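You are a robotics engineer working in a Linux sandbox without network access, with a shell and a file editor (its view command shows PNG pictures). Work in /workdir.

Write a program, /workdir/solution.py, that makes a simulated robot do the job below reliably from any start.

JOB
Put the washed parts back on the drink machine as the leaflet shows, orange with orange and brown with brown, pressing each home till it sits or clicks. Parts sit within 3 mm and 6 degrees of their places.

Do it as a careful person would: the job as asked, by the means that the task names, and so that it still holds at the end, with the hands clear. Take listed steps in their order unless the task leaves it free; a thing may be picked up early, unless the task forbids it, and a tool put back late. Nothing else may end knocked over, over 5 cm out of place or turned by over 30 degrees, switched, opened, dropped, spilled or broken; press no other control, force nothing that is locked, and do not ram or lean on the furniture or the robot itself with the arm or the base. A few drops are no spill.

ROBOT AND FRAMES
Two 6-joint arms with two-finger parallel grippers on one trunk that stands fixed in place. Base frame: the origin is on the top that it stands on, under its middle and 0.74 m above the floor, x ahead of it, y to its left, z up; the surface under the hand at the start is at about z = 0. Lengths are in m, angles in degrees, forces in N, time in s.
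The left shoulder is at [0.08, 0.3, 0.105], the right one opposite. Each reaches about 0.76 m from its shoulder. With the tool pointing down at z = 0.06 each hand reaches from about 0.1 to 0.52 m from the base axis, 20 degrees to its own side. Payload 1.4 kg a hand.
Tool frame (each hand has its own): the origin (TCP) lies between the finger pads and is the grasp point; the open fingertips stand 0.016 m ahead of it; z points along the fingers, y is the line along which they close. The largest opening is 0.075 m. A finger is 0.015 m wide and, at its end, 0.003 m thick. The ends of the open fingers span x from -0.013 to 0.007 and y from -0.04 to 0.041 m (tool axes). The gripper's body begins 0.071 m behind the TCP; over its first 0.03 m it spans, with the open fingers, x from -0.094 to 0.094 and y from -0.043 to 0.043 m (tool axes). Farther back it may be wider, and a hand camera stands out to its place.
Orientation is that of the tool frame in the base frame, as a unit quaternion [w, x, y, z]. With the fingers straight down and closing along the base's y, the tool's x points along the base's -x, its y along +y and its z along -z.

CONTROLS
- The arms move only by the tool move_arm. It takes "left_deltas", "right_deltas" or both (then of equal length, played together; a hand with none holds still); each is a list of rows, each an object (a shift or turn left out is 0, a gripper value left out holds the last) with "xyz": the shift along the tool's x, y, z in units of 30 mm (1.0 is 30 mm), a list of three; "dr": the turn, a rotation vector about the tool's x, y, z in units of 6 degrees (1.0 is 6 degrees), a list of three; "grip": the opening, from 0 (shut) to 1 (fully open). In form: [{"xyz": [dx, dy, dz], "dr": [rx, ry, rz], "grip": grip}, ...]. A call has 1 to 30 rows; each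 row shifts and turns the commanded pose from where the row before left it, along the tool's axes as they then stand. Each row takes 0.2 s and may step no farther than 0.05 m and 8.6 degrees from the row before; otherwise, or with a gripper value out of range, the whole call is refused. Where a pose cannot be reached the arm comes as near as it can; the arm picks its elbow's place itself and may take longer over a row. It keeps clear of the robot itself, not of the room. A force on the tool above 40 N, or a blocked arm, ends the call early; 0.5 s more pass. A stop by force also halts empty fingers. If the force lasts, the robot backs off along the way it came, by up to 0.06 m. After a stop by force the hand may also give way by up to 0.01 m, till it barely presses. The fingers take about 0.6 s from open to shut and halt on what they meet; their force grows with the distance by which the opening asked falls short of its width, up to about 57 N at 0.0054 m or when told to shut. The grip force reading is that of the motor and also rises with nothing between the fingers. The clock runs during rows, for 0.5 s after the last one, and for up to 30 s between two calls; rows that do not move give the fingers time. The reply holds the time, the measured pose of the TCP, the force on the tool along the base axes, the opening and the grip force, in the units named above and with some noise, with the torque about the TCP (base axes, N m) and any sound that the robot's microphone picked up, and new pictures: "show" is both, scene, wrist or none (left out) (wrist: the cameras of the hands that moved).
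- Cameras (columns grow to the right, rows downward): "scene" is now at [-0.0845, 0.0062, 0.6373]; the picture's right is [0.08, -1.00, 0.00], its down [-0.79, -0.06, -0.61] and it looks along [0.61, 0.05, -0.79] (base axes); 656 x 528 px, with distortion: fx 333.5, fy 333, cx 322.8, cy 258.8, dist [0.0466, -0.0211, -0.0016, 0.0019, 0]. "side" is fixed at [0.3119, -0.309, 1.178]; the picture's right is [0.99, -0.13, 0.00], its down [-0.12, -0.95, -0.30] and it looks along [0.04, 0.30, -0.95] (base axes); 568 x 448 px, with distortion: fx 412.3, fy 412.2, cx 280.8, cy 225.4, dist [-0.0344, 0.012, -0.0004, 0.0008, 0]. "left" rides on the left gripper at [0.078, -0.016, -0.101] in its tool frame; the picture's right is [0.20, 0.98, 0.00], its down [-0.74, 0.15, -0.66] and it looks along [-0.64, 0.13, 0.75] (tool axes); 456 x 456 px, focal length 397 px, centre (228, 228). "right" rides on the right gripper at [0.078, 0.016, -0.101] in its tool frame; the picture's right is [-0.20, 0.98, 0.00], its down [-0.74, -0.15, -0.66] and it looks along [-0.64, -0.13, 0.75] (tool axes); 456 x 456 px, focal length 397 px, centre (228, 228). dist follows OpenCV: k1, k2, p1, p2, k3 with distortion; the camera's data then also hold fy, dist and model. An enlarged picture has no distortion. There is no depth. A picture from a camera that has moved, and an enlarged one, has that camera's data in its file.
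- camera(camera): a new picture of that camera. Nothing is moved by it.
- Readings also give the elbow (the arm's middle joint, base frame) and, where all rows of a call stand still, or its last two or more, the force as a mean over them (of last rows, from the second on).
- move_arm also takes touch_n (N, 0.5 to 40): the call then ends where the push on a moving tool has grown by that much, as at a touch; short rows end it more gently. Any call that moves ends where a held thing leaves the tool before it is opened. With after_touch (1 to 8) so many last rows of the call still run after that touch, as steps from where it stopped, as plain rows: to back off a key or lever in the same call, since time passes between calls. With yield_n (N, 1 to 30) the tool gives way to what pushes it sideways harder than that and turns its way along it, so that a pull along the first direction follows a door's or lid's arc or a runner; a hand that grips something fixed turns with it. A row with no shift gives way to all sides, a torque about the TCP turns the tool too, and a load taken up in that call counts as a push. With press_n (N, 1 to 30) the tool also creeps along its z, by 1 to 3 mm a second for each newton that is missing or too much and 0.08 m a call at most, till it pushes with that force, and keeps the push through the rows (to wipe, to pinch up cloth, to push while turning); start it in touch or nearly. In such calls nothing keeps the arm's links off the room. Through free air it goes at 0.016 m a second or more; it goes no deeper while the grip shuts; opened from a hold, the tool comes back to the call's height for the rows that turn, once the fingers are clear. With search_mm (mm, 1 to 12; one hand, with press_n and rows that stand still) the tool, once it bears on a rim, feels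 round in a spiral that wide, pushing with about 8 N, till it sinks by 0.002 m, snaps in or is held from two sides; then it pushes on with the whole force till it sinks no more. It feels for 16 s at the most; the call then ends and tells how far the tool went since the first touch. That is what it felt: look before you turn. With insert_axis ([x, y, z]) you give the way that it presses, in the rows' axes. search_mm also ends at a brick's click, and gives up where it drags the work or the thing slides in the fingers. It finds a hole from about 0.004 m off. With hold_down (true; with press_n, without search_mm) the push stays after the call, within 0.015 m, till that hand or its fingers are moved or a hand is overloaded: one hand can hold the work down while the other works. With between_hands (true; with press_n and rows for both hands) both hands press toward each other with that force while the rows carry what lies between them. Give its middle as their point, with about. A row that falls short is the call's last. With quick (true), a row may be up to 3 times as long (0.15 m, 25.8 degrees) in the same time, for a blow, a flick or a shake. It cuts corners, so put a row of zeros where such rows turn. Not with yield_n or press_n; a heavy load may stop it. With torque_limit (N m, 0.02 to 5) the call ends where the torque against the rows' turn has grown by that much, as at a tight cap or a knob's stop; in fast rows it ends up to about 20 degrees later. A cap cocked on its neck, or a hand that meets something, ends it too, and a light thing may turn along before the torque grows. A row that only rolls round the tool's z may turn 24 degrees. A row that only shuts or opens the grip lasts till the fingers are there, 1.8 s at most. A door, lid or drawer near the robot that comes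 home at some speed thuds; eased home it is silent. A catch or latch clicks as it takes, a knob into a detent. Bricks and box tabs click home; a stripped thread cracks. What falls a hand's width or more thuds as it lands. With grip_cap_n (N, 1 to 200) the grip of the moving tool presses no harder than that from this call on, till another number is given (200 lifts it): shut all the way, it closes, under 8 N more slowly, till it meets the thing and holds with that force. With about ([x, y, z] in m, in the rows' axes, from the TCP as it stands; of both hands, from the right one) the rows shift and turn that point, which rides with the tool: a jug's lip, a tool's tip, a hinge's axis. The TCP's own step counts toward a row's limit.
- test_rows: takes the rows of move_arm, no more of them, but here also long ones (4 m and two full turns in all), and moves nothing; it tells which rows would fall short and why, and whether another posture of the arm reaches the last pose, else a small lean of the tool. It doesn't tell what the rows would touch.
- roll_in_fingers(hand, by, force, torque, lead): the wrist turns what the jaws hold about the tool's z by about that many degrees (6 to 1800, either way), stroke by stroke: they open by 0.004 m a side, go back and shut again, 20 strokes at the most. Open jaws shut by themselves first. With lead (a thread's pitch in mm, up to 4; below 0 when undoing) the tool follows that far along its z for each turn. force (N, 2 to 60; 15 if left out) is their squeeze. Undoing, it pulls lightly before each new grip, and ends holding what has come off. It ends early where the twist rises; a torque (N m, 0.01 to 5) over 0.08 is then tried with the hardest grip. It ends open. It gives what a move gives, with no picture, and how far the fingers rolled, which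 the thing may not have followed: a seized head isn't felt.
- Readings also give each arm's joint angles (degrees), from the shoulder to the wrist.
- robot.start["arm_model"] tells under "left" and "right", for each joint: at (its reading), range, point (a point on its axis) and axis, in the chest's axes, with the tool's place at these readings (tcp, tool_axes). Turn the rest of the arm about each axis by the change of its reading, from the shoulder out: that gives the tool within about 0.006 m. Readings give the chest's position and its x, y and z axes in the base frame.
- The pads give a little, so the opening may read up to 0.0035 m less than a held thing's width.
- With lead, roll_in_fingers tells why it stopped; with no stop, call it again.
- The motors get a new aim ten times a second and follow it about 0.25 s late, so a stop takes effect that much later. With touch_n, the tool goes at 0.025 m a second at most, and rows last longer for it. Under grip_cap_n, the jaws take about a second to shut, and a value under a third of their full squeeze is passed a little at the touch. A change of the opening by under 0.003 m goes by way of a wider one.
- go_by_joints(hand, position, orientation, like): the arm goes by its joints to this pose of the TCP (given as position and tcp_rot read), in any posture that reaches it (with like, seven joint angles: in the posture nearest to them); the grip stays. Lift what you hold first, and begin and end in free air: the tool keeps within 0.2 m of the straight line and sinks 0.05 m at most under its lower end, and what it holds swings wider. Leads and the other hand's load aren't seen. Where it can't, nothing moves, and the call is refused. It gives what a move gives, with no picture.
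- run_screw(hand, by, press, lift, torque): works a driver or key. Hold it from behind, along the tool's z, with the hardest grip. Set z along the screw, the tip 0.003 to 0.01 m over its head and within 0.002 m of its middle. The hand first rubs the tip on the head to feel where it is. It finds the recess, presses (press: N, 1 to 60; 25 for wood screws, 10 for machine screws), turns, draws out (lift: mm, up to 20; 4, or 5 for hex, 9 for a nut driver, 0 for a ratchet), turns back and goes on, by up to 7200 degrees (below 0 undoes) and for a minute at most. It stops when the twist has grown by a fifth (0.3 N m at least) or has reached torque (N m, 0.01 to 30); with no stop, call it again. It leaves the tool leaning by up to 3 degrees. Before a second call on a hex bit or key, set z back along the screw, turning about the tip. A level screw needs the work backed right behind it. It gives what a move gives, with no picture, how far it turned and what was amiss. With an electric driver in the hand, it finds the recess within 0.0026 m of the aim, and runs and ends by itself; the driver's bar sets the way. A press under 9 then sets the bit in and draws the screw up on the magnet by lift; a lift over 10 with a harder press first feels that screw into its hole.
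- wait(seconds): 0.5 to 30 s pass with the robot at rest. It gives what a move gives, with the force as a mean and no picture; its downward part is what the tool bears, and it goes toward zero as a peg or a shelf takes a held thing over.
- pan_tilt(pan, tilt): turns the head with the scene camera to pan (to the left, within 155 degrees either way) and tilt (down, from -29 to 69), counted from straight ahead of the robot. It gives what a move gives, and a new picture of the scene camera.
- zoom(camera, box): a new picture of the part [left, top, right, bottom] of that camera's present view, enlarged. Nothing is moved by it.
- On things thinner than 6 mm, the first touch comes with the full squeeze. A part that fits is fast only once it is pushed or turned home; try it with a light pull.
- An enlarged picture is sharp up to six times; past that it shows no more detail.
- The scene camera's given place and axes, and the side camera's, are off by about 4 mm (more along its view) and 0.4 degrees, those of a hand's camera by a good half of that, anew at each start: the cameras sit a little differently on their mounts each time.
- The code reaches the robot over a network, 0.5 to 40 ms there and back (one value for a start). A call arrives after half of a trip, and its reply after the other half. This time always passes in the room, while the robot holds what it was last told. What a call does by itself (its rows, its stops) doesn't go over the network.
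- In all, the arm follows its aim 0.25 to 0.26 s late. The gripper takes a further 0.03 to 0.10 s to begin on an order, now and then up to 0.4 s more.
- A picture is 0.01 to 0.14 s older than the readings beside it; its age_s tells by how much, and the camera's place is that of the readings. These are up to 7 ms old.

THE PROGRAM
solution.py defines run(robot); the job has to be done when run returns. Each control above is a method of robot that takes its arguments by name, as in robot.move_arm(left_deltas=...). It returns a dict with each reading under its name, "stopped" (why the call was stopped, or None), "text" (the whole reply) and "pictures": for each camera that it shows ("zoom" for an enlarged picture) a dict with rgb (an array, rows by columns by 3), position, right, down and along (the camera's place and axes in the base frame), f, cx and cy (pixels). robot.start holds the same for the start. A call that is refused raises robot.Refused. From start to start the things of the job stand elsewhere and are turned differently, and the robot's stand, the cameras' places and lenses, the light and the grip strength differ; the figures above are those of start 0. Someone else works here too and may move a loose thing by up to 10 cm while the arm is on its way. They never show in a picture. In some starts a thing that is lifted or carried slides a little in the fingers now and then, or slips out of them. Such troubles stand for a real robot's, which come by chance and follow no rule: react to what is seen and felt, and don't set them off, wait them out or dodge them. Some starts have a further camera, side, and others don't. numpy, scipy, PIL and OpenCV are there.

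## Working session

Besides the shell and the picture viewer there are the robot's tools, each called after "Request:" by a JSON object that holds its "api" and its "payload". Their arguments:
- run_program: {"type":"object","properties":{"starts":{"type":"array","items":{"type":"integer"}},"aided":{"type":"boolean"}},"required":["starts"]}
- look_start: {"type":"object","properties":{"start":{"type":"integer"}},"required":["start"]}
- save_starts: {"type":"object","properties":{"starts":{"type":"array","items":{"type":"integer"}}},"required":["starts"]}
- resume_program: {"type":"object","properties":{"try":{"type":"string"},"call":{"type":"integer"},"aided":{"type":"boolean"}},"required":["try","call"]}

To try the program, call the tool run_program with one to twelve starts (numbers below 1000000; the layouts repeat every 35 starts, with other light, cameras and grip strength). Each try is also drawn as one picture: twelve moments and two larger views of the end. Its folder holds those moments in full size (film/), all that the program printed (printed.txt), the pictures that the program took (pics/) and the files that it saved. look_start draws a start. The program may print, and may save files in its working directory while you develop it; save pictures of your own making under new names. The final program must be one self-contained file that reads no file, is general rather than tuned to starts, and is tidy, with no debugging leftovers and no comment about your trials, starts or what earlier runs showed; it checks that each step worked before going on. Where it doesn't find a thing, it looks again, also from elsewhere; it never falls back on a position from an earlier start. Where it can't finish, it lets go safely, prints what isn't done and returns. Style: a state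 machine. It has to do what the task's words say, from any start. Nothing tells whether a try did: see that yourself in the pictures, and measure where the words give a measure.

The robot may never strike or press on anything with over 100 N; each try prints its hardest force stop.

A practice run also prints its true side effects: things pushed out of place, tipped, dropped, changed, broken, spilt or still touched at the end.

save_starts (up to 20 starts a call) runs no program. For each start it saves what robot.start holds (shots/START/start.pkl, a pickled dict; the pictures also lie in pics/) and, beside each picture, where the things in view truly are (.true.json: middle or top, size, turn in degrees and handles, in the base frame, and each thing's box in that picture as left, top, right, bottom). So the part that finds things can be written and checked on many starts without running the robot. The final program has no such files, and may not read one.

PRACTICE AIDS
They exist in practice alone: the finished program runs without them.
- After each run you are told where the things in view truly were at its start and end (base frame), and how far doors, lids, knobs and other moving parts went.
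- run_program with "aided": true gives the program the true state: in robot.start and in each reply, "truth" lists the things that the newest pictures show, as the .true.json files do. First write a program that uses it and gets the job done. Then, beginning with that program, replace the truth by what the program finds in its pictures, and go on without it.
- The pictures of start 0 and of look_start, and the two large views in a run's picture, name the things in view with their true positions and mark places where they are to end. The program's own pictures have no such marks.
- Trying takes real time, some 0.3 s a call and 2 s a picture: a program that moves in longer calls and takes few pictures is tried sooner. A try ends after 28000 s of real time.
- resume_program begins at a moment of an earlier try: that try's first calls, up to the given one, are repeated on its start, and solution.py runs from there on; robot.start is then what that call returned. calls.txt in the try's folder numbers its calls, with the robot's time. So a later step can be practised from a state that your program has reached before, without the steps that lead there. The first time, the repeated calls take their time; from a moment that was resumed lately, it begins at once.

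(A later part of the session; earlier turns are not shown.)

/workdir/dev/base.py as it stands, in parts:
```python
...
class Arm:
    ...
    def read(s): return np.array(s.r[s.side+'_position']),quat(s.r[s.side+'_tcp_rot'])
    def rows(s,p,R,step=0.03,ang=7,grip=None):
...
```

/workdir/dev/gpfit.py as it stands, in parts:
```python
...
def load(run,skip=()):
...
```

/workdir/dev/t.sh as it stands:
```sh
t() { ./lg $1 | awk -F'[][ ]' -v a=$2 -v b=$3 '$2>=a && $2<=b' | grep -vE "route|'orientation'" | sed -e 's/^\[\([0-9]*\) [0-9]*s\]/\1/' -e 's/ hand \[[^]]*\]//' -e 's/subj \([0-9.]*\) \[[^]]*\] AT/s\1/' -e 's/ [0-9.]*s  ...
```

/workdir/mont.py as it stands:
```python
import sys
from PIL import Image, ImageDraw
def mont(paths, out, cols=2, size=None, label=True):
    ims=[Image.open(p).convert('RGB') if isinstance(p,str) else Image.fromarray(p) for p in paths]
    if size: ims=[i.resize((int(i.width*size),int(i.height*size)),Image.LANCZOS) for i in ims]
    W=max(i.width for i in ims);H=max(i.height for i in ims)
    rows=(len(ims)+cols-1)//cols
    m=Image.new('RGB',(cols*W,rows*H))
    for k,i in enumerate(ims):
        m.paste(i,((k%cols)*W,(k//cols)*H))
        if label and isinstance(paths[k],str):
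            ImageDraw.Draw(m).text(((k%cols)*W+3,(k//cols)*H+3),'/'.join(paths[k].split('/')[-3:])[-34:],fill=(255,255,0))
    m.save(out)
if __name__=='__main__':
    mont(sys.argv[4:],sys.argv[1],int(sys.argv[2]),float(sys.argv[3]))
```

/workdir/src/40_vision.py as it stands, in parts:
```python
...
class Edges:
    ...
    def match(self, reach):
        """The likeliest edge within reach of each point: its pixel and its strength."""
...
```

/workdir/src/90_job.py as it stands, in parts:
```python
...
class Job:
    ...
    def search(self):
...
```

View /tmp/m.png

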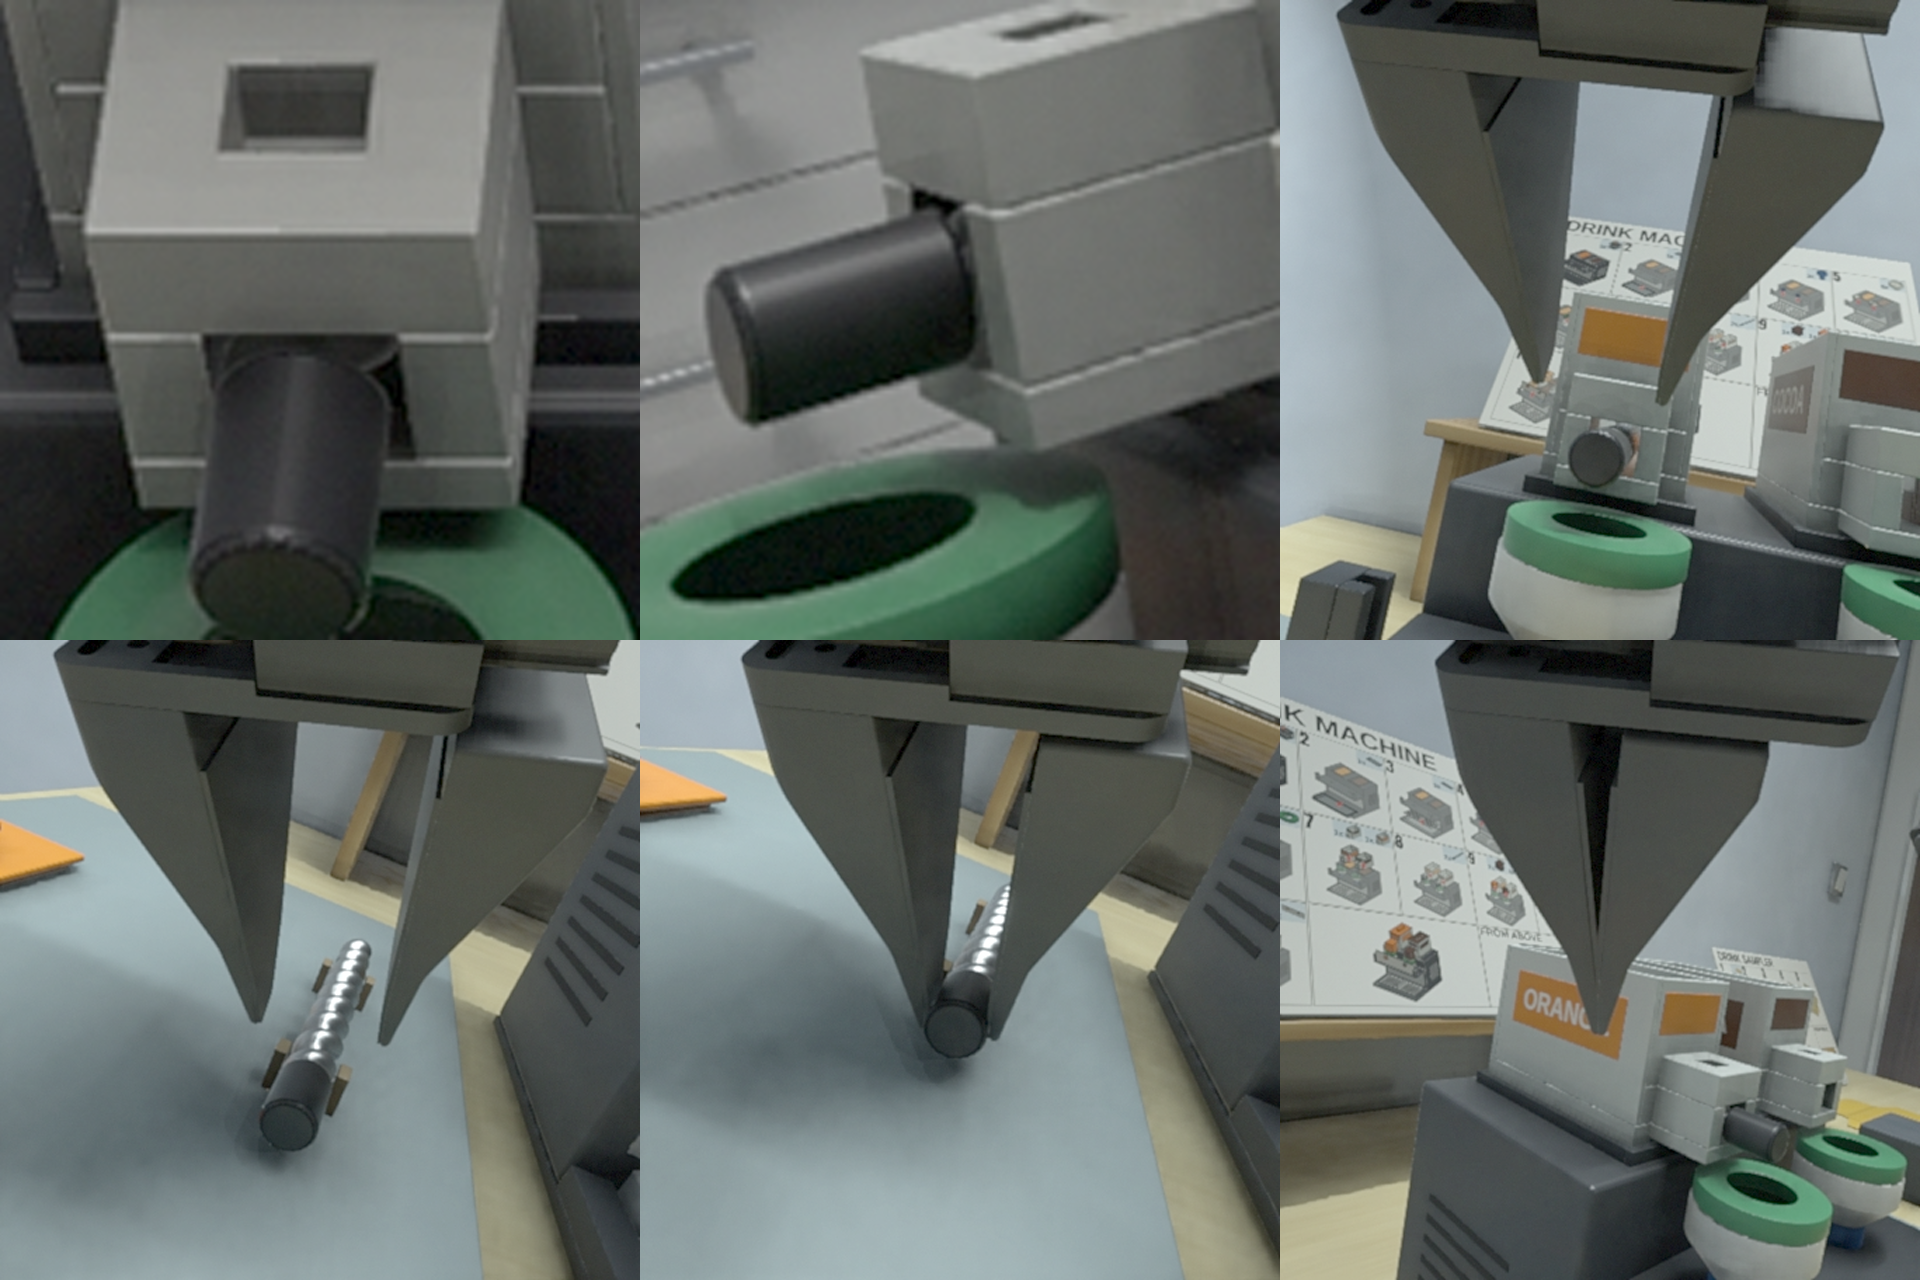

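```bash
cd /workdir; cat > dev/shoves.py <<'EOF'
import sys,re,glob,pickle,numpy as np
np.set_printoptions(precision=1,suppress=True,linewidth=200)
for d in sorted(glob.glob('/workdir/runs/%s*'%sys.argv[1])):
    C={c[2].get('n'):c for c in pickle.load(open(d+'/calls.pkl','rb'))['calls']};L=open(d+'/log.txt').read().split('\n')
    marks=[(int(m[1]),m[2],m[3],i) for i,l in enumerate(L) if (m:=re.match(r'\[(\d+) \d+s\] == (\w+) ?(.*)',l))]
    for a,b in zip(marks,marks[1:]):
        if a[1]=='shove' and 'auger' in a[2]:
            out=[];p0=None
            for n in range(a[0]+1,b[0]+1):
                name,kw,r=C[n]
                if name!='move_arm': continue
                h='left' if 'left_deltas' in kw else 'right';rows=kw[h+'_deltas'];p=np.array(r[h+'_position'])*1e3
                if len(rows)==2 and rows[0].get('grip')==0 and p0 is None: p0=p;out.append('w%.1f'%(r[h+'_width']*1e3));continue
                if p0 is not None and len(rows)==2 and rows[0].get('grip'): break
                if p0 is not None and len(rows)>2: out.append('%d%s%s'%(len(rows),(p-p0).round(1),'POP' if r.get('heard') else ''))
            T=[m[1] for l in L[a[3]:b[3]+8] if (m:=re.search(r'TRUE off \[([^\]]*)\]',l))]
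            print(d[-7:],a[0],a[2][0],re.sub(r'\[ +','[',re.sub(' +',' ',' '.join(out))),'|',[re.sub(r'[ .]+',' ',t).strip() for t in T])
EOF
python3 dev/shoves.py 026
```

```text
_start0 957 l w14.2 13[20.7 2.8 0.4] | ['-20 -0 -0', '-1 -0 -0', '-57 355 -170']
start13 822 l w14.5 14[21.1 0.1 0.5] | ['-22 -1 -0', '-1 -1 -0']
start14 482 l w14.2 14[16.5 -0.2 -1.3] 27[16.3 -0.1 -0.9] 28[16.4 -0.2 -1. ] 29[16.4 -0.2 -1. ] | ['-23 -0 -0', '-7 -0 -0', '-7 -0 -0']
start14 515 l w13.8 11[1.1 0.4 -0.1] 27[1.1 0.5 -0.2] 28[1. 0.8 -0.1] 29[0.9 0.4 0.3] | ['-7 -0 -0', '-7 -0 -0', '-7 -0 -0']
start14 547 l w14.0 11[1. 0.5 -0.3] 27[1. 0.5 -0.1] 28[1. 0.6 0.1] 29[1. 0.6 0.1] | ['-7 -0 -0', '-7 -0 -0', '-7 -0 -0']
start14 581 l w14.3 11[1.5 1.1 -0.2] 27[1.3 0.9 -0.1] 28[1.2 0.8 -0.1] 29[1.2 0.9 -0.3] | ['-7 -0 -0', '-7 -0 -0', '-7 -0 -0']
start14 615 l w14.2 11[0.6 0.1 -0.1] 27[0.5 0.5 0. ] 28[0.7 0.6 0.1] 29[0.5 0.8 0.2] | ['-7 -0 -0', '-8 -0 -0', '-8 -0 -0']
start14 647 l w14.5 12[1.4 1. -0.5] 27[9. 0.2 1.5]POP | ['-8 -0 -0', '-0 -0 0', '16 -138 -172']
start14 695 r w14.3 13[21.1 -0.5 0. ] | ['-22 1 -0', '0 -0 -0', '-79 355 -170']
start15 788 l w14.1 14[22.2 2.3 1.2] | ['-21 -0 -0', '-0 1 -0', '21 -163 -172']
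start16 680 l w14.3 14[22.1 0.4 -0.2] | ['-22 -1 -0', '-1 -1 -0', '73 -162 -172']
start17 579 l w14.3 14[22.9 0.5 0.2] | ['-23 -0 -0', '-1 -0 -0', '43 -176 -172']
start17 701 r w14.4 13[14.1 -0.7 0. ] 27[14.2 -0.6 0. ] 28[14.3 -0.3 -0.1] 30[14.4 -0.7 0.1] | ['-20 0 -0', '-7 0 -0', '-7 0 -0']
start17 733 r w14.4 11[1.2 -0.5 -0.4] 27[1.1 -0.4 -0.5] 28[1.2 -0.3 -0.2] 30[1.5 -0.4 -0.1] | ['-7 0 -0', '-7 1 -0', '-7 1 -0']
start17 766 r w14.3 11[1.6 -1.1 -0.2] 27[1.6 -1. -0.3] 28[1.6 -1.3 -0.3] 30[2.1 -1.2 -0.3] | ['-7 1 -0', '-7 1 -0', '-10 357 -170']
start18 602 l w0.0 13[20.1 3.1 2.5] | ['-69 14 16', '-133 119 -178', '-133 119 -178']
start18 700 l w0.1 13[23. -9.7 -0.6] | ['-62 -4 -18', '-86 -12 -50']
start18 901 r w14.6 13[21.3 -0.4 1. ] | ['-22 0 -0', '-1 0 -0', '-57 345 -170']
start19 734 l w14.2 14[15.4 1.3 0. ] 27[15.2 1.4 0.1] 28[15.2 1.6 0.2] 29[15.2 1.6 0.1] | ['-21 -1 -0', '-7 -1 -0', '-7 -1 -0']
start19 765 l w14.0 11[1.8 1.8 0.3] 27[1.9 1.8 0.3] 28[2. 1.9 0.3] 29[2. 1.9 0.3] | ['-7 -1 -0', '-7 -1 -0', '-7 -1 -0']
start19 798 l w14.3 11[1.3 0.8 -0.2] 27[7.5 -0.7 1.3]POP | ['-7 -1 -0', '-0 0 0', '25 -165 -172']
start19 861 r w14.2 13[16.4 -0.1 -0.8] 27[16.3 0.5 -0.6] 29[16.4 0.4 -1. ] 30[16.3 0.7 -0.8] | ['-23 0 -0', '-7 0 -0', '-7 0 -0']
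start19 894 r w14.1 11[0.9 -0.1 -0.4] 27[1. 0. -0.4] 29[0.9 0.3 -0.5] 30[1. 0.4 -0.1] | ['-7 0 -0', '-7 1 -0', '-7 1 -0']
start19 928 r w14.0 11[1.9 -0.1 -0.7] 27[1.7 0.2 -0.5] 29[2.1 0.5 -0.5] 30[2. 0.6 -0.5] | ['-7 1 -0', '-7 1 -0', '-7 1 -0']
start19 960 r w14.4 11[7.7 -1.9 0.7] | ['-7 1 -0', '0 -1 -0', '-3 345 -170']
```

```bash
cd /workdir; . dev/t.sh; t 026_start18 541 625 190; echo; t 026_start16 697 721 190
```

```text
541 r+ 0.72 s0.72 [-0.3 -0.1 -0.3 -0.1 0.6 0 ] T [0 0 0] -90,0 ERR [0.3 -0.1 -0.1] 
541 == plan left auger
541 == pick left auger grasp left 3.4 [-70 3 11 -5 149 -20] 14.8 False False
543 l 0.63 subj 0.57 [-0.1 0 0 0 0 -0.1] T [23 144 -172] -89,0 ERR [-0.9 0.9 -0.1] 
546 l 0.59 subj 0.47 [-0.1 -0.2 0 0.2 -0.1 -0.3] T [23 144 -172] -89,1 ERR [-1.1 0.4 -0.1] 
546 == lift left auger
548 l 0.6 s0.57 [18.7 143.8 -144.3 0.4 1.1 -0.3] T [20 144 -144] -89,1 ERR [-1.2 0.2 -0.8] 
548 == carry left auger
550 r 0.6
554 l+ 0.65 s0.50 [-154.9 2 -0.4 1.2 1.1 0.5] T [-155 1 0] -90,1 ERR [0.1 1.6 -0.9] 
554 == align left auger
560 l+ 0.65 s0.49 [-140.3 0.6 -1.2 -0.3 0.6 -0.1] T [-141 0 0] -91,0 ERR [0.8 1.2 -0.7] 
564 l+ 0.65 s0.43 [-141.2 -1.1 -0.7 0.1 0.5 0.1] T [-142 -2 0] -91,1 ERR [0.9 1.4 -1.2] 
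571 l+ 0.65 s0.43 [-141.8 -0.1 0.2 -0.2 1.8 0.3] T [-142 -1 4] -91,1 ERR [0.3 1.4 -3.3] 
571 == enter left auger
575 l+ 0.65 s0.42 [-135.8 1 2.6 0.1 -0.3 -0.6] T [-136 0 4] -92,2 ERR [0.3 1.5 -1.9] 
575 == align left auger
579 l+ 0.66 s0.43 [-139.7 3.6 -0.3 0 0.3 3 ] T [-140 -1 2] -91,2 ERR [0.4 5.2 -2.8] 
583 l+ 0.66 s0.42 [-140.5 -0.2 -0.5 0.2 0.8 -0.4] T [-141 -4 2] -94,2 ERR [0.5 4.3 -3 ] 
590 l+ 0.66 s0.44 [-139.8 1.3 -1.4 0.1 0.4 0.9] T [-140 -4 2] -93,2 ERR [0.2 5.8 -3.9] 
590 == enter left auger
594 l+ 0.66 s0.44 [-135.3 3.6 -2.9 0.9 0.7 0.4] T [-136 -2 0] -95,1 ERR [0.7 6.1 -2.4] 
594 == press left auger
595  l 30 t 911.7 F [-2.4, 0.8, -0.9] w 14.3/56 heard: pop
600 l+ 0.56 s0.23 [-20.7 -4.5 -1.2 -0.7 -0.3 -0.6] T [-51 7 52] -74,54 ERR [30.4 -11.1 -53.7] GON
600 == release left auger
602 == shove left auger
606 l+ 0.64 s0.16 [-19.5 -4.4 -1.6 -0.7 0.1 -1.2] T [-69 14 16] -88,83 ERR [49.6 -18 -18.1] 
613 == check left auger
616 shifted left auger True 0.05 [-11.3 -0.3 -0.5 0 -0.2 0.1] NOW [355 90 195] up [0 0 1] T [-133 119 -178] 100,129 ERR [121.9 -119 177 ]
616 l+ 0.47 s0.17 [-11.3 -0.5 -0.5 0 -0.2 0.3] T [-133 119 -178] 100,129 ERR [121.7 -119 177 ] GON
618 l 0.34 2.0s GONE [left trap, left canister] 
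620 r 0.54 1.7s GONE [left trap, left canister] 
623 l+ 0.42 s0.11 [-11 -0.2 -0.6 0 -0.2 0.3] T [-133 119 -178] 100,129 ERR [122.1 -118.8 176.9] GONE [left funne
623 TROUBLE (it does not sit in its place) [check]
624 == recover left auger

697 l+ 0.71 s0.63 [0.1 0 0 0 0 0 ] T [-1 -1 0] -90,0 ERR [1.3 0.6 0.5] 
697 == plan right auger
697 == pick right auger grasp right 10.8 [-70 -6 10 9 150 40] 14.8 False False
699 r 0.66 subj 0.51 [-1.3 -0.2 -0.1 0 0 0.7] T [73 -162 -172] -94,0 ERR [-3.7 43 -8.7] 
702 r 0.54 subj 0.10 [0.1 0 0.2 0.1 0.1 -0.2] T [73 -161 -172] -94,0 ERR [-4.1 41.4 -8.5] 
702 == lift right auger
704 shifted right auger True 0.12 [0.4 -5 7.5 -0.3 4.4 2.2] NOW [431 -129 32] up [-0.15 -0.52 0.84] T [64 -160 -162] -93,3 ERR [-2.8 41.7 -0.6]
704 r 0.33 subj 0.36 [0.4 -5.1 7.1 -0.5 4.6 2.4] T [64 -160 -162] -93,3 ERR [-4.1 41 0.3] GONE [panel] 
704 == carry right auger
704 TROUBLE (it lies badly in the hand) [carry, regrasp]
705 == recover right auger
706 r 0.31 subj 0.39 [0 -0.1 0 0 0 -0.1] T [64 -160 -162] -93,3 ERR [-4.4 41.4 0.2] GONE [panel] 
706 == carry right auger
706 TROUBLE (it lies badly in the hand) [carry, regrasp]
707 == recover right auger
708 r 0.32 subj 0.37 [0 -0.1 0 0 0 -0.1] T [64 -160 -162] -93,3 ERR [-4.1 41.4 0.5] GONE [panel] 
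708 == carry right auger
708 TROUBLE (it lies badly in the hand) [carry, regrasp]
709 == recover right auger
710 r 0.3 subj 0.37 [0 -0.1 -0.1 0 0.1 -0.1] T [64 -160 -162] -93,3 ERR [-4.9 42.3 0.5] 
710 == carry right auger
710 TROUBLE (it lies badly in the hand) [carry, regrasp]
711 == recover right auger
712 r 0.34 subj 0.37 [0 -0.1 -0.1 0 0.1 -0.1] T [64 -160 -162] -93,3 ERR [-6.3 41.7 -0.5] 
712 == carry right auger
712 TROUBLE (it lies badly in the hand) [carry, regrasp]
713 == recover right auger
714 r 0.34 subj 0.37 [0 -0.1 -0.1 0 0.1 -0.1] T [64 -160 -162] -93,3 ERR [-6.9 41.7 -0.3] 
714 == carry right auger
714 TROUBLE (it lies badly in the hand) [carry, regrasp]
715 == put_back right auger
717 TROUBLE (it slipped out of the fingers) [put_back, put_back, go, travel, send, call, call]
718 == put_back right auger
721 SKIPPED [right auger]
721 == plan left chute
721 == pick left chute grasp left 2.7 [-14 0 42 0 135 0] 40.8 False False
```

```bash
cd /workdir; for r in 0 13 14 15 16 17 18 19; do echo "--- $r"; python3 - $r <<'EOF'
import sys,re
L=open('/workdir/runs/026_start%s/log.txt'%sys.argv[1]).read().split('\n');cur='';best=''
n=0
for l in L:
    m=re.match(r'\[(\d+) \d+s\] == (\w+) ?((?:left |right )?\w*)',l)
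    if m: cur=m[3];st=m[2]
    if ' best ' in l: best=re.search(r'best (\S+) like (\S+)',l).group(1,2)
    m=re.match(r'\[(\d+) \d+s\]\s+(search|search_all) ((?:left |right )?\w+) (True|False) (\S+) \[([^\]]*)\]',l)
    if m and (m[3]!=cur or st=='survey'):
        n+=1
        e=re.search(r'ERR \[([^\]]*)\]',l)
        if n<14: print(m[1],st,m[2],m[3],m[4],'sight',m[5],'best',best,'moved',[round(float(x)) for x in m[6].split()],'ERR',e and [round(float(x)) for x in e[1].split()])
print(n)
EOF
done
```

```text
--- 0
343 search search right canister True sight 0.71 best ('0.75', '0.76') moved [0, 0, 0, 0, 0, 0] ERR [-1, 0, 0]
358 search search right canister True sight 0.73 best ('0.75', '0.73') moved [0, 0, 0, 0, 0, 0] ERR [-1, 0, 0]
359 search search right auger True sight 0.53 best ('0.46', '0.83') moved [8, -4, -8, 0, 0, -1] ERR [7, -3, -8]
360 search search panel True sight 0.82 best ('0.78', '0.92') moved [0, 0, 0, 0, 0, 0] ERR [-1, 0, -1]
375 search search right canister True sight 0.74 best ('0.75', '0.74') moved [0, 0, 0, 0, 0, 0] ERR [-1, 0, 0]
376 search search panel True sight 0.80 best ('0.79', '0.91') moved [0, 0, 0, 0, 0, 0] ERR [-1, 0, -1]
735 search search panel True sight 0.11 best ('0.45', '0.77') moved [-10, -1, 12, 0, 0, 0] ERR [-10, 1, 12]
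991 search search left lid True sight 0.58 best ('0.56', '0.96') moved [1, 0, -1, 0, 0, 0] ERR [1, 2, -1]
8
--- 13
37 search search left canister True sight 0.73 best ('0.76', '0.85') moved [0, 0, 0, 0, 0, 0] ERR [0, 0, 0]
216 search search right nozzle True sight 0.74 best ('0.77', '0.59') moved [0, 0, 0, 0, 0, 1] ERR [-1, -1, 0]
217 search search right funnel True sight 0.84 best ('0.87', '0.98') moved [-4, 7, 10, 0, 0, -6] ERR [-5, 6, 10]
218 search search right canister True sight 0.78 best ('0.79', '0.79') moved [0, 0, 0, 0, 0, 0] ERR [-1, 0, 0]
219 search search right auger False sight 0.48 best ('0.37', '0.25') moved [0, 0, 0, 0, 0, 0] ERR [0, -1, 0]
225 search search_all right auger False sight 0.48 best ('0.34', '0.71') moved [0, 0, 0, 0, 0, 0] ERR [0, -1, 0]
226 search search right lid True sight 0.61 best ('0.64', '0.98') moved [0, 0, 0, 0, 0, 0] ERR [-23, -744, -1]
227 search search panel True sight 0.85 best ('0.83', '0.89') moved [0, 0, 0, 0, 0, 0] ERR [0, -1, -1]
271 search search right nozzle True sight 0.72 best ('0.75', '0.59') moved [0, 0, 0, 0, 0, 1] ERR [-1, -1, 0]
272 search search right funnel True sight 0.69 best ('0.69', '0.96') moved [0, 0, 0, 0, 0, -22] ERR [-5, 6, 10]
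273 search search right canister True sight 0.77 best ('0.80', '0.79') moved [0, 0, 0, 0, 0, 0] ERR [-1, 0, 0]
274 search search right auger False sight 0.50 best ('0.38', '0.25') moved [0, 0, 0, 0, 0, 0] ERR [0, -1, 0]
280 search search_all right auger False sight 0.50 best ('0.34', '0.71') moved [0, 0, 0, 0, 0, 0] ERR [0, -1, 0]
58
--- 14
198 search search right funnel True sight 0.83 best ('0.84', '0.99') moved [-6, 4, 11, 0, 0, -6] ERR [-6, 3, 10]
199 search search right canister True sight 0.68 best ('0.72', '0.75') moved [0, 0, 0, 0, 0, 0] ERR [1, -1, 0]
760 search search left lid True sight 0.54 best ('0.55', '0.93') moved [1, 1, -1, 0, 0, 0] ERR [-1, 2, -2]
802 search search left lid True sight 0.53 best ('0.55', '0.94') moved [0, 0, 0, 0, 0, 0] ERR [-1, 2, -2]
874 search search right lid True sight 0.41 best ('0.61', '0.95') moved [1, -1, 0, 0, 0, 0] ERR [20, -728, -1]
5
--- 15
239 search search left funnel True sight 0.85 best ('0.86', '1.00') moved [-5, -6, 10, 0, 0, 11] ERR [-6, -6, 10]
240 search search left canister True sight 0.12 best ('0.80', '0.84') moved [35, 18, -1, 0, 0, -5] ERR [0, 1, -1]
241 search search left auger False sight 0.53 best ('0.31', '0.77') moved [0, 0, 0, 0, 0, 0] ERR [0, 0, 0]
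247 search search_all left auger True sight 0.53 best ('0.42', '0.69') moved [-369, -293, 477, 4, -4, 94] ERR [-397, 131, 478]
248 search search left lid True sight 0.51 best ('0.55', '0.91') moved [1, 1, -1, 0, 0, 0] ERR [1, 1, -2]
323 search search right nozzle False sight 0.00 best ('0.13', '0.00') moved [0, 0, 0, 0, 0, 0] ERR [0, -1, 0]
329 search search_all right nozzle False sight 0.00 best ('0.21', '0.00') moved [0, 0, 0, 0, 0, 0] ERR [0, -1, 0]
330 search search right canister True sight 0.73 best ('0.73', '0.71') moved [0, 0, 0, 0, 0, 0] ERR [0, -1, 0]
331 search search right lid True sight 0.53 best ('0.60', '0.97') moved [0, 0, 0, 0, 0, 0] ERR [17, -752, -1]
374 search search right nozzle False sight 0.00 best ('0.00', '0.00') moved [0, 0, 0, 0, 0, 0] ERR [0, -1, 0]
380 search search_all right nozzle False sight 0.00 best ('0.00', '0.00') moved [0, 0, 0, 0, 0, 0] ERR [0, -1, 0]
381 search search right canister True sight 0.73 best ('0.73', '0.70') moved [0, 0, 0, 0, 0, 0] ERR [0, -1, 0]
382 search search right lid True sight 0.58 best ('0.59', '0.97') moved [0, 0, 0, 0, 0, 0] ERR [17, -752, -1]
27
--- 16
37 search search left canister True sight 0.76 best ('0.78', '0.80') moved [0, 0, 0, 0, 0, 0] ERR [0, 0, 0]
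274 search search right funnel True sight 0.85 best ('0.85', '0.99') moved [-7, 3, 10, 0, 0, 2] ERR [-6, 2, 10]
275 search search right canister True sight 0.65 best ('0.69', '0.79') moved [0, 0, 0, 0, 0, 0] ERR [1, -1, 0]
276 search search right chute True sight 0.58 best ('0.81', '0.81') moved [0, -1, 0, 0, 0, 0] ERR [1, -2, 0]
374 search search right auger True sight 0.52 best ('0.43', '0.72') moved [8, -4, -8, 0, 0, -2] ERR [8, -5, -8]
375 search search panel True sight 0.83 best ('0.86', '0.94') moved [0, 0, 0, 0, 0, 0] ERR [0, -1, -1]
412 search search right canister True sight 0.67 best ('0.70', '0.78') moved [0, 0, 0, 0, 0, 0] ERR [1, -2, 0]
413 search search right chute True sight 0.77 best ('0.80', '0.81') moved [0, 0, 0, 0, 0, 0] ERR [1, -2, 0]
439 search search right canister True sight 0.68 best ('0.70', '0.79') moved [0, 0, 0, 0, 0, 0] ERR [1, -2, 0]
440 search search right auger True sight 0.37 best ('0.52', '0.40') moved [-14, 46, 0, 0, 0, 2] ERR [-2, 42, -8]
441 search search panel True sight 0.85 best ('0.85', '0.96') moved [0, 0, 0, 0, 0, 0] ERR [0, -1, -1]
741 search search left lid True sight 0.55 best ('0.58', '0.91') moved [1, 1, -1, 0, 0, 0] ERR [1, 1, -2]
742 search search right chute True sight 0.10 best ('0.79', '0.82') moved [-24, 1, 0, 0, 0, -6] ERR [-1, -2, 0]
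15
--- 17
37 search search left auger True sight 0.51 best ('0.40', '0.61') moved [7, 0, -8, 0, 0, 1] ERR [7, 1, -8]
259 search search left trap True sight 0.11 best ('0.55', '0.80') moved [2, -10, -1, 0, 0, 18] ERR [0, 1, -1]
319 search search right trap True sight 0.10 best ('0.62', '0.80') moved [-1, 11, -1, 0, 0, -10] ERR [1, -1, -2]
448 search search left lid True sight 0.52 best ('0.55', '0.90') moved [1, 1, -1, 0, 0, 0] ERR [1, 1, -2]
4
--- 18
37 search search left canister True sight 0.75 best ('0.77', '0.79') moved [0, 0, 0, 0, 0, 0] ERR [0, 0, 0]
761 search search left lid True sight 0.55 best ('0.56', '0.89') moved [1, 0, -1, 0, 0, 0] ERR [0, 1, -2]
2
--- 19
0
```

```bash
cd /workdir/runs/026_start18; python3 ../../mont.py /tmp/m.png 1 0.95 v571.jpg v579.jpg v594.jpg; grep -E "^\[(57[1-9]|59[0-6]) " log.txt | grep " \. " | cut -c1-150
```

```text
[572 1455s]    . l 5  t 875.0 F [-5.8, -3.2, 3.8] w 13.9/56
[576 1474s]    . l 8  t 880.6 F [-0.5, 0.6, -0.3] w 13.9/56
[591 1519s]    . l 4  t 902.0 F [-4.4, -2.5, 1.7] w 13.9/57
[595 1546s]    . l 30  t 911.7 F [-2.4, 0.8, -0.9] w 14.3/56 heard: pop
[596 1552s]    . l 8  t 913.8 F [-1.2, 1.7, -2.5] w 14.3/55
```

View /tmp/m.png

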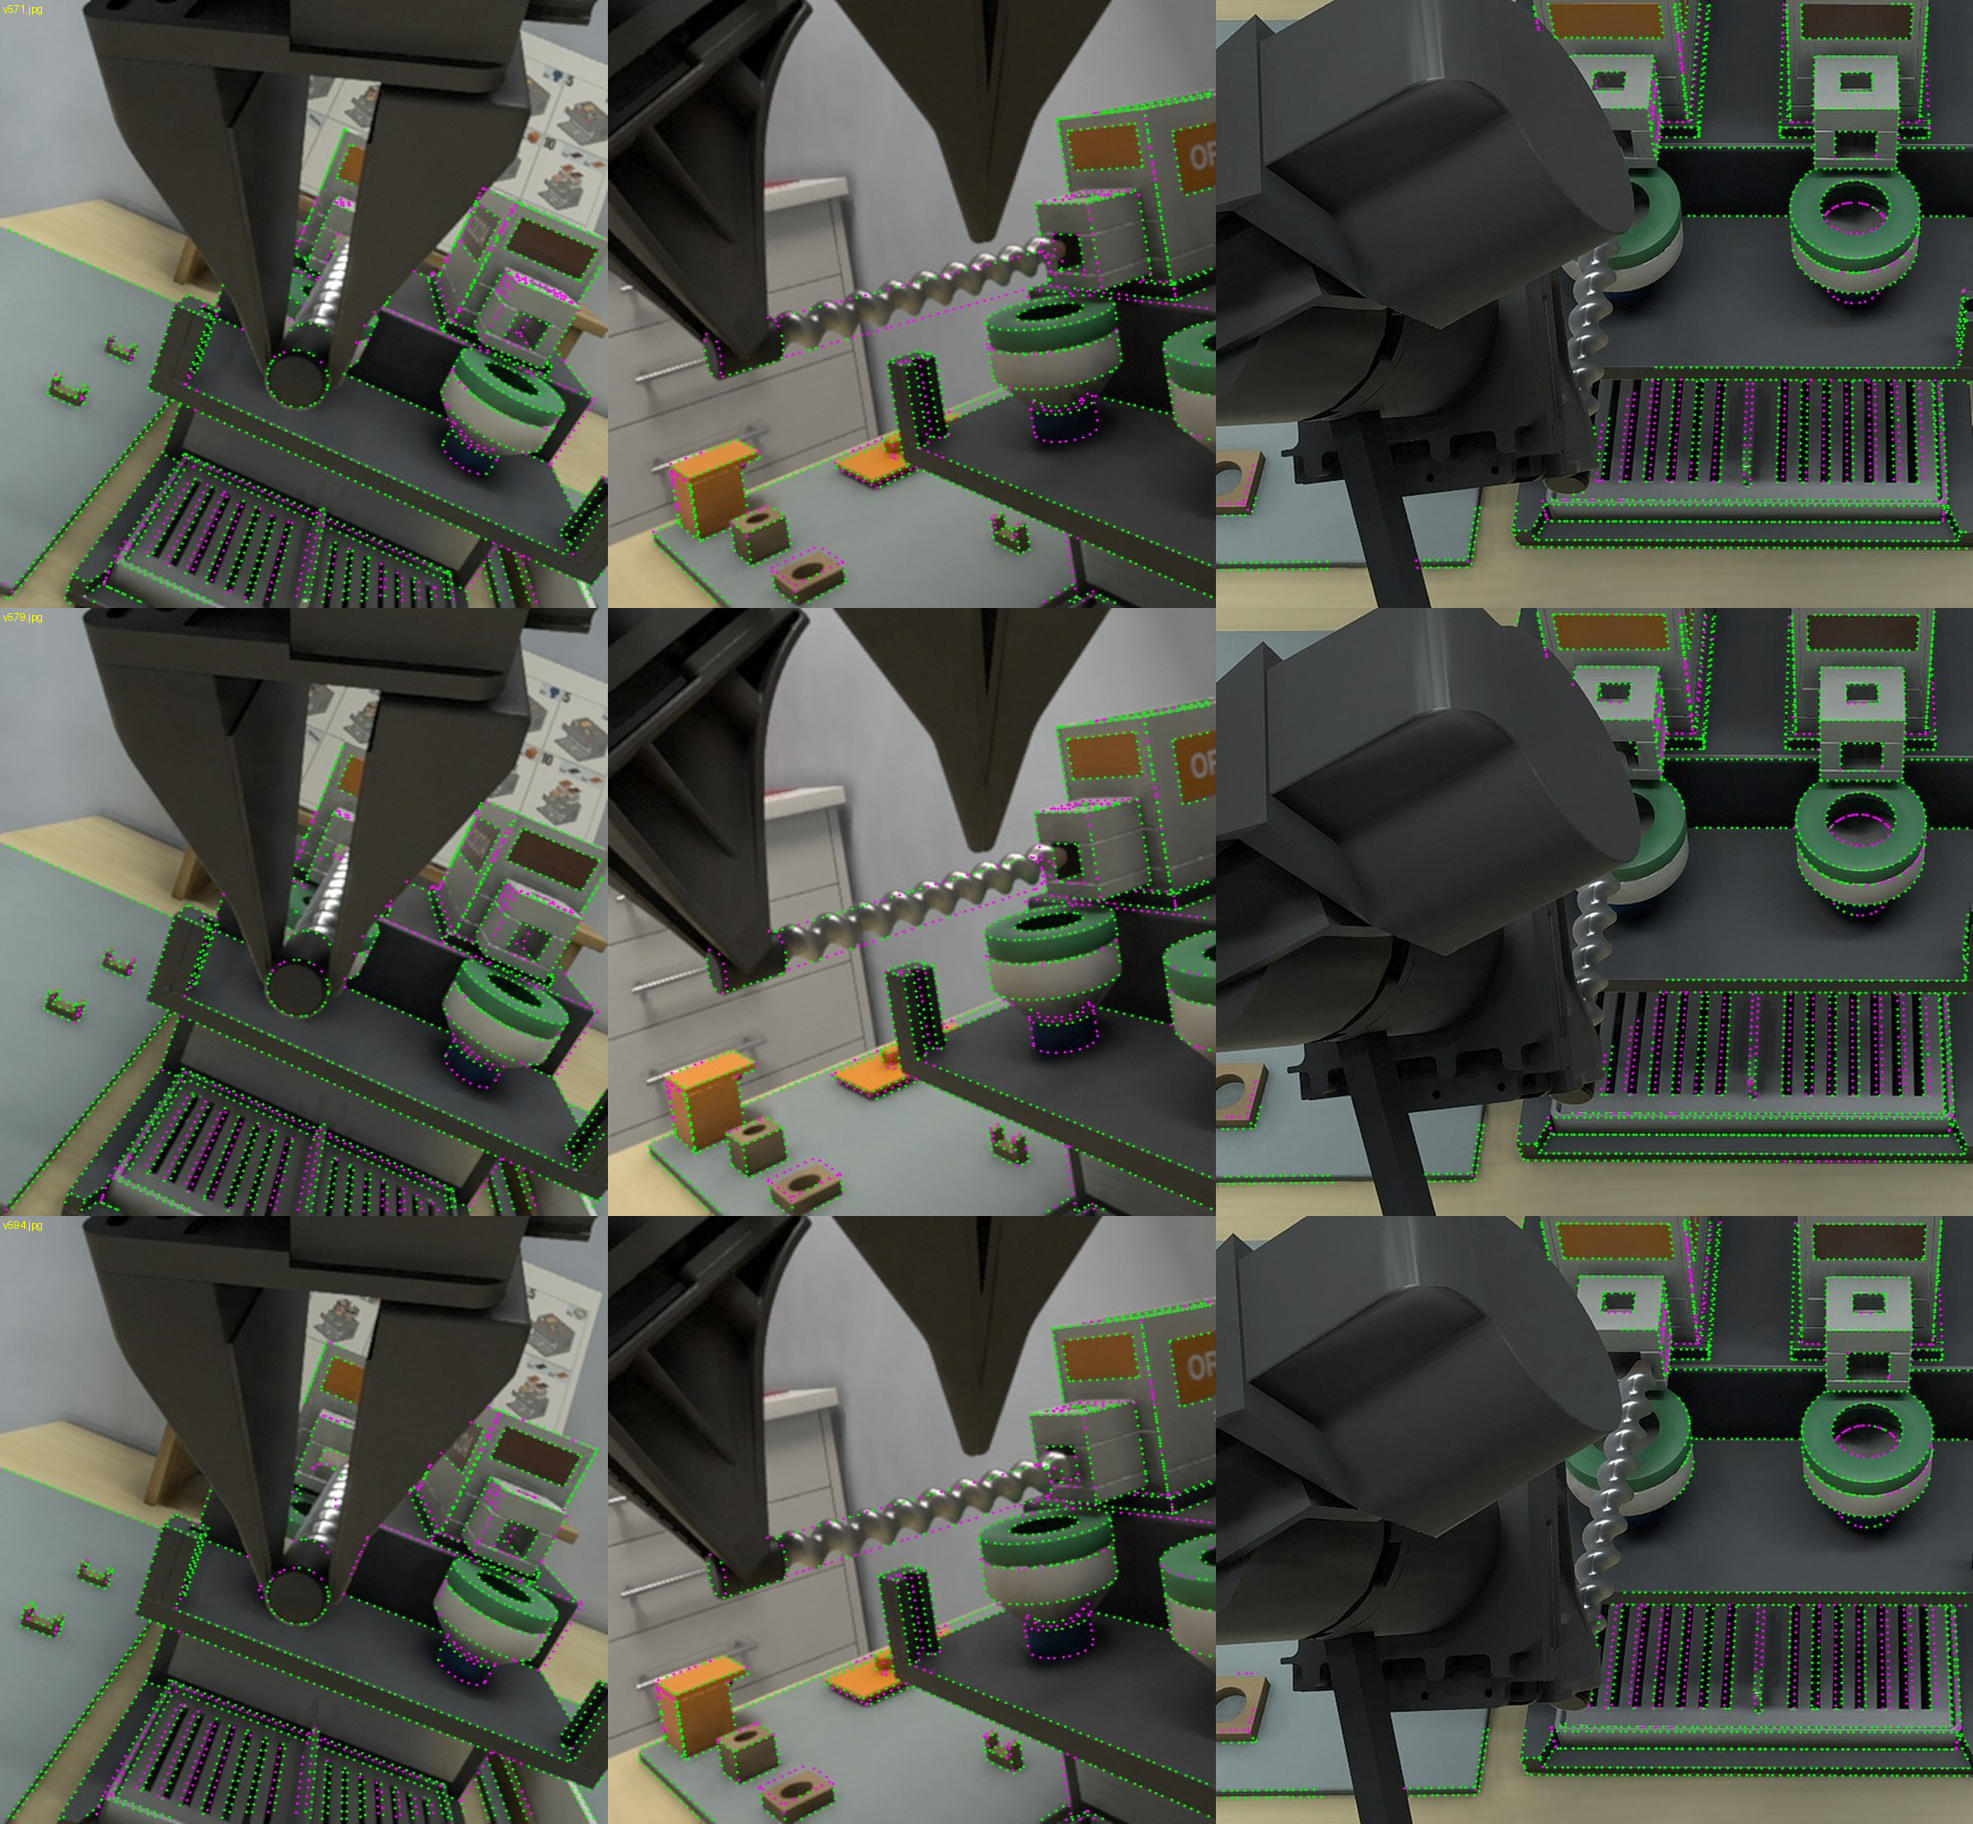

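```bash
cd /workdir; cat >> dev/t.sh <<'EOF'
u() { t $1 $2 $3 ${4:-170} | grep -vE "stock|CASE|== recover|== search|== plan|best" ; }
EOF
. dev/t.sh; u 026_start14 709 830 210; echo; u 026_start17 827 850 210; echo; u 026_start15 78 100 210; echo; u 026_start15 1041 1085 210
```

```text
709 r+ 0.65 s0.58 [0.6 0.1 0 0 0 0 ] T [0 0 0] -91,26 ERR [0.4 0.2 0.5] 
709 == pick left chute grasp left 2.6 [-14 0 41 0 130 0] 40.8 False False
711 l 0.74 subj 0.16 [0.5 0.1 0 0 0 -0.4] T [-79 355 -170] -92,0 ERR [-0.4 0.7 -0.3] 
711 TROUBLE (it is not where it was) [pick]
723 search left chute True 0.60 [-0.1 0.4 0 0 0 0.1] NOW [221 448 30] up [0 0 1] T [-79 355 -170] -92,0 ERR [-1.3 1.7 -0.2]
723 == pick left chute grasp left 2.5 [-14 0 41 0 130 0] 40.8 False False
725 l 0.74 subj 0.16 [1.6 -0.8 -0.8 0 0.1 -0.3] T [-79 355 -170] -92,0 ERR [0.2 0.6 -1.1] 
725 TROUBLE (it is not where it was) [pick]
743 search_all left chute True 0.68 [3.4 5.8 0.7 0.6 2.6 -88.8] NOW [225 453 31] up [-0.04 -0.02 1 ] T [-79 355 -170] -92,0 ERR [2.7 6.7 0.5] [[403.0, 262.0], [531.0, 3
743 == pick left chute grasp left 7.4 [-7 0 44 0 -155 0] 40.8 [41 102 0 0 0 -25] False
745 l 0.63 subj 0.47 [3.1 1.9 -7.3 0.7 0.8 -0.6] T [-79 355 -170] -92,0 ERR [4.2 3.7 -6.9] 
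747 TROUBLE (the fingers did not close on it) [pick]
760 search left lid True 0.54 [0.8 0.6 -0.7 0 0 0.1] NOW [364 411 17] up [0 0 1] T [-22 318 -238] -92,0 ERR [-0.7 2 -1.6]
767 search_all left chute True 0.27 [5.4 1.7 -0.6 -0.1 -2.5 89.3] NOW [226 448 30] up [0 0.01 1 ] T [-74 355 -170] -92,0 ERR [-1.3 1.9 -0.3] [[403.0, 262.0], [531.0, 32
767 == pick left chute grasp left 1.8 [-14 0 41 0 130 0] 40.8 False False
769 l 0.72 subj 0.17 [0.4 -1.4 -0.6 -0.5 0.4 -0.8] T [-74 355 -170] -92,0 ERR [-0.6 0.6 -0.9] 
769 TROUBLE (it is not where it was) [pick]
787 search_all left chute True 0.71 [0.2 0.2 -0.1 0 0 0 ] NOW [226 449 30] up [0 0.01 1 ] T [-74 355 -170] -92,0 ERR [-1.2 2 -0.4] [[403.0, 262.0], [531.0, 324.0], [301
787 == pick left chute grasp left 1.7 [-22 0 29 0 130 0] 40.8 False False
789 l 0.72 subj 0.60 [0.4 -0.7 0 -0.1 0 0.2] T [-74 355 -170] -92,0 ERR [-0.9 1.4 -0.4] 
790  l 8 t 1283.7 F [-0.5, -0.2, 4.3] w 57.0/0 left hand out of reach, approached as far as the arm can: row 3 (row 3: the arm would meet the robots body; short by 0.007 m and 0.0 degrees)
790 TROUBLE (the pose is out of reach) [pick, travel, send, call, call]
802 search left lid True 0.53 [0 -0.1 0 0 0 0 ] NOW [364 411 17] up [0 0 1] T [-22 318 -238] -92,0 ERR [-0.8 2 -1.6]
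807 search_all left chute True 0.72 [-0.2 -0.3 0.5 0 0 0 ] NOW [226 448 30] up [0 0.01 1 ] T [-74 355 -170] -92,0 ERR [-1.5 1.6 0.1] [[403.0, 262.0], [531.0, 324.0], [3
807 == pick left chute grasp left 2.0 [-14 0 30 0 140 0] 40.8 False False
809 l 0.77 subj 0.77 [0.6 -0.4 -0.9 -0.4 0 0 ] T [-74 355 -170] -92,0 ERR [-0.8 1.4 -0.8] 
812 l 0.74 subj 0.69 [-0.2 0.3 0.4 0.5 -0.1 -0.5] T [-74 356 -170] -92,0 ERR [-1.1 0.5 -0.4] 
812 == lift left chute
814 l 0.66 subj 0.81 [-0.1 0.1 0.4 -0.3 0.8 0.1] T [-74 355 -138] -92,0 ERR [-1.6 1.1 0.9] 
814 == carry left chute
816 r 0.69
820 l+ 0.7 s0.74 [-2.7 -1.8 52.8 -0.4 0.3 0.2] T [-2 -2 53] -90,0 ERR [-0.4 -0.1 0.2] 
820 == align left chute
827 l+ 0.68 s0.70 [0 -0.1 41.3 0 0.2 0.3] T [0 -1 41] -90,0 ERR [0.3 0.6 0.6] 
827 == enter left chute

827 l+ 0.73 s0.65 [0 -0.3 1.6 0.2 -0.3 -0.1] T [0 0 2] -90,0 ERR [0.1 -0.1 0 ] 
827 == pick right chute grasp right 6.9 [-11 0 42 0 175 0] 40.8 [123 73 0 0 0 116] False
829 r 0.52 subj 0.10 [0.2 0.7 0 0 0 1 ] T [9 -337 -170] -84,0 ERR [-49.4 -37 -0.3] 
829 TROUBLE (it is not where it was) [pick]
841 search right chute True 0.01 [48.1 37.6 -0.6 0 0 8.1] NOW [315 -352 29] up [0 0 1] T [9 -337 -170] -84,0 ERR [-0.4 -1.8 -1 ]
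841 == pick right chute grasp right 3.7 [-14 0 42 0 135 0] 40.8 False False
843 r 0.78 subj 0.33 [0.8 0.4 -0.3 0 0 -0.2] T [9 -337 -170] -84,0 ERR [0.4 -1.1 -1.4] 
846 r 0.83 subj 0.85 [-0.6 -1.6 0.8 -0.3 0 0.2] T [9 -339 -170] -84,0 ERR [0.1 -0.7 -0.6] 
846 == lift right chute
848 r 0.72 subj 0.84 [0.2 0.1 0.1 0.2 -0.1 0 ] T [9 -339 -137] -84,0 ERR [0.2 -0.6 -0.2] 
848 == carry right chute
850 l 0.68

78 l+ 0.74 s0.74 [-1.2 -0.2 0.7 0 0 0.1] T [0 0 0] -90,0 ERR [-1.4 -0.2 0.4] 
78 == pick grille grasp right 9.8 [-5 0 24 0 165 0] 2.8 [107 113 0 0 0 89] False
80 r 0.44 subj 0.29 [2.9 0.7 0 0 0 0 ] T [244 -347 -10] -89,0 ERR [10.5 41.3 -0.7] 
82 TROUBLE (the fingers did not close on it) [pick]
94 search grille False 0.21 [0 0 0 0 0 0] NOW [529 -273 18] up [0 0 1] T [244 -347 -10] -89,0 ERR [7.7 40.3 -0.7]
96 search_all grille True 0.21 [-8.1 -40.8 -0.3 -0.1 0.1 0 ] NOW [521 -314 18] up [0 0 1] T [244 -347 -10] -89,0 ERR [0.2 -0.5 -1 ] [[450.0, 230.0], [298.0, 302.0], [593
96 == pick grille grasp right 9.9 [-5 0 24 0 165 0] 2.8 [108 108 0 0 0 88] False
98 r 0.57 subj 0.41 [1.3 0 -0.9 0.4 -0.6 0.3] T [244 -347 -10] -89,0 ERR [1.3 -0.7 -1.9] 

1041 l+ 0.76 s0.68 [0.2 -0.1 0.2 0 0.4 0 ] T [0 0 1] -90,0 ERR [0.3 0.3 -0.6] 
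1041 == pick right lid grasp right 6.6 [-6 0 30 0 150 0] 13 [61 111 0 0 0 123] False
1043 r 0.81 subj 0.62 [0.4 0.4 0.6 0.1 -0.1 0 ] T [0 100 1] -90,0 ERR [1.4 -438.9 -239.3] 
1046 r 0.82 subj 0.76 [0.4 -0.1 -0.2 -0.1 0 0 ] T [0 100 1] -90,0 ERR [1.9 -439 -239.5] 
1046 == lift right lid
1048 r 0.85 subj 0.81 [0.2 0.1 0 -0.1 0 0 ] T [0 100 1] -90,0 ERR [1.9 -439 -208.6] 
1048 == set_down right lid
1052 r 0.0 subj 0.76 [0 0 -0.1 0.3 0 0 ] T [0 100 1] -90,0 ERR [-335 20.6 -232.6] 
1055 r 0.0 subj 0.74 [0.1 0 0 0 0 0 ] T [0 100 1] -90,0 ERR [-334.1 19.2 -245.9] 
1057 == pick right lid grasp right 2.4 [-7 0 28 0 130 0] 13 False False
1059 r 0.59 subj 0.24 [-0.3 0.8 0 0 0 0 ] T [0 100 1] -90,0 ERR [-334.6 18.6 -247.9] 
1059 TROUBLE (it is not where it was) [pick]
1072 search right lid True 0.00 [1.9 1.8 -1 0 0 -0.3] NOW [57 108 9] up [0 0 1] T [0 100 1] -90,0 ERR [-336.6 19.8 -248.8]
1072 == pick right lid grasp right 2.4 [-7 0 28 0 130 0] 13 False False
1075 r 0.69 subj 0.52 [-0.1 1.2 0.4 0 -0.2 0.2] T [0 100 1] -90,0 ERR [-335.7 20.6 -248.4] 
1078 r 0.66 subj 0.53 [-0.2 0.2 0.2 0.2 0 -0.1] T [0 100 1] -90,0 ERR [-335.8 20.3 -248.2] 
1078 == lift right lid
1080 r 0.0 subj 0.61 [0.1 0.1 0.2 -0.1 -0.4 -0.2] T [0 100 1] -90,0 ERR [-336.1 18.5 -217.8] 
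1080 == carry right lid
1082 l 0.72
```

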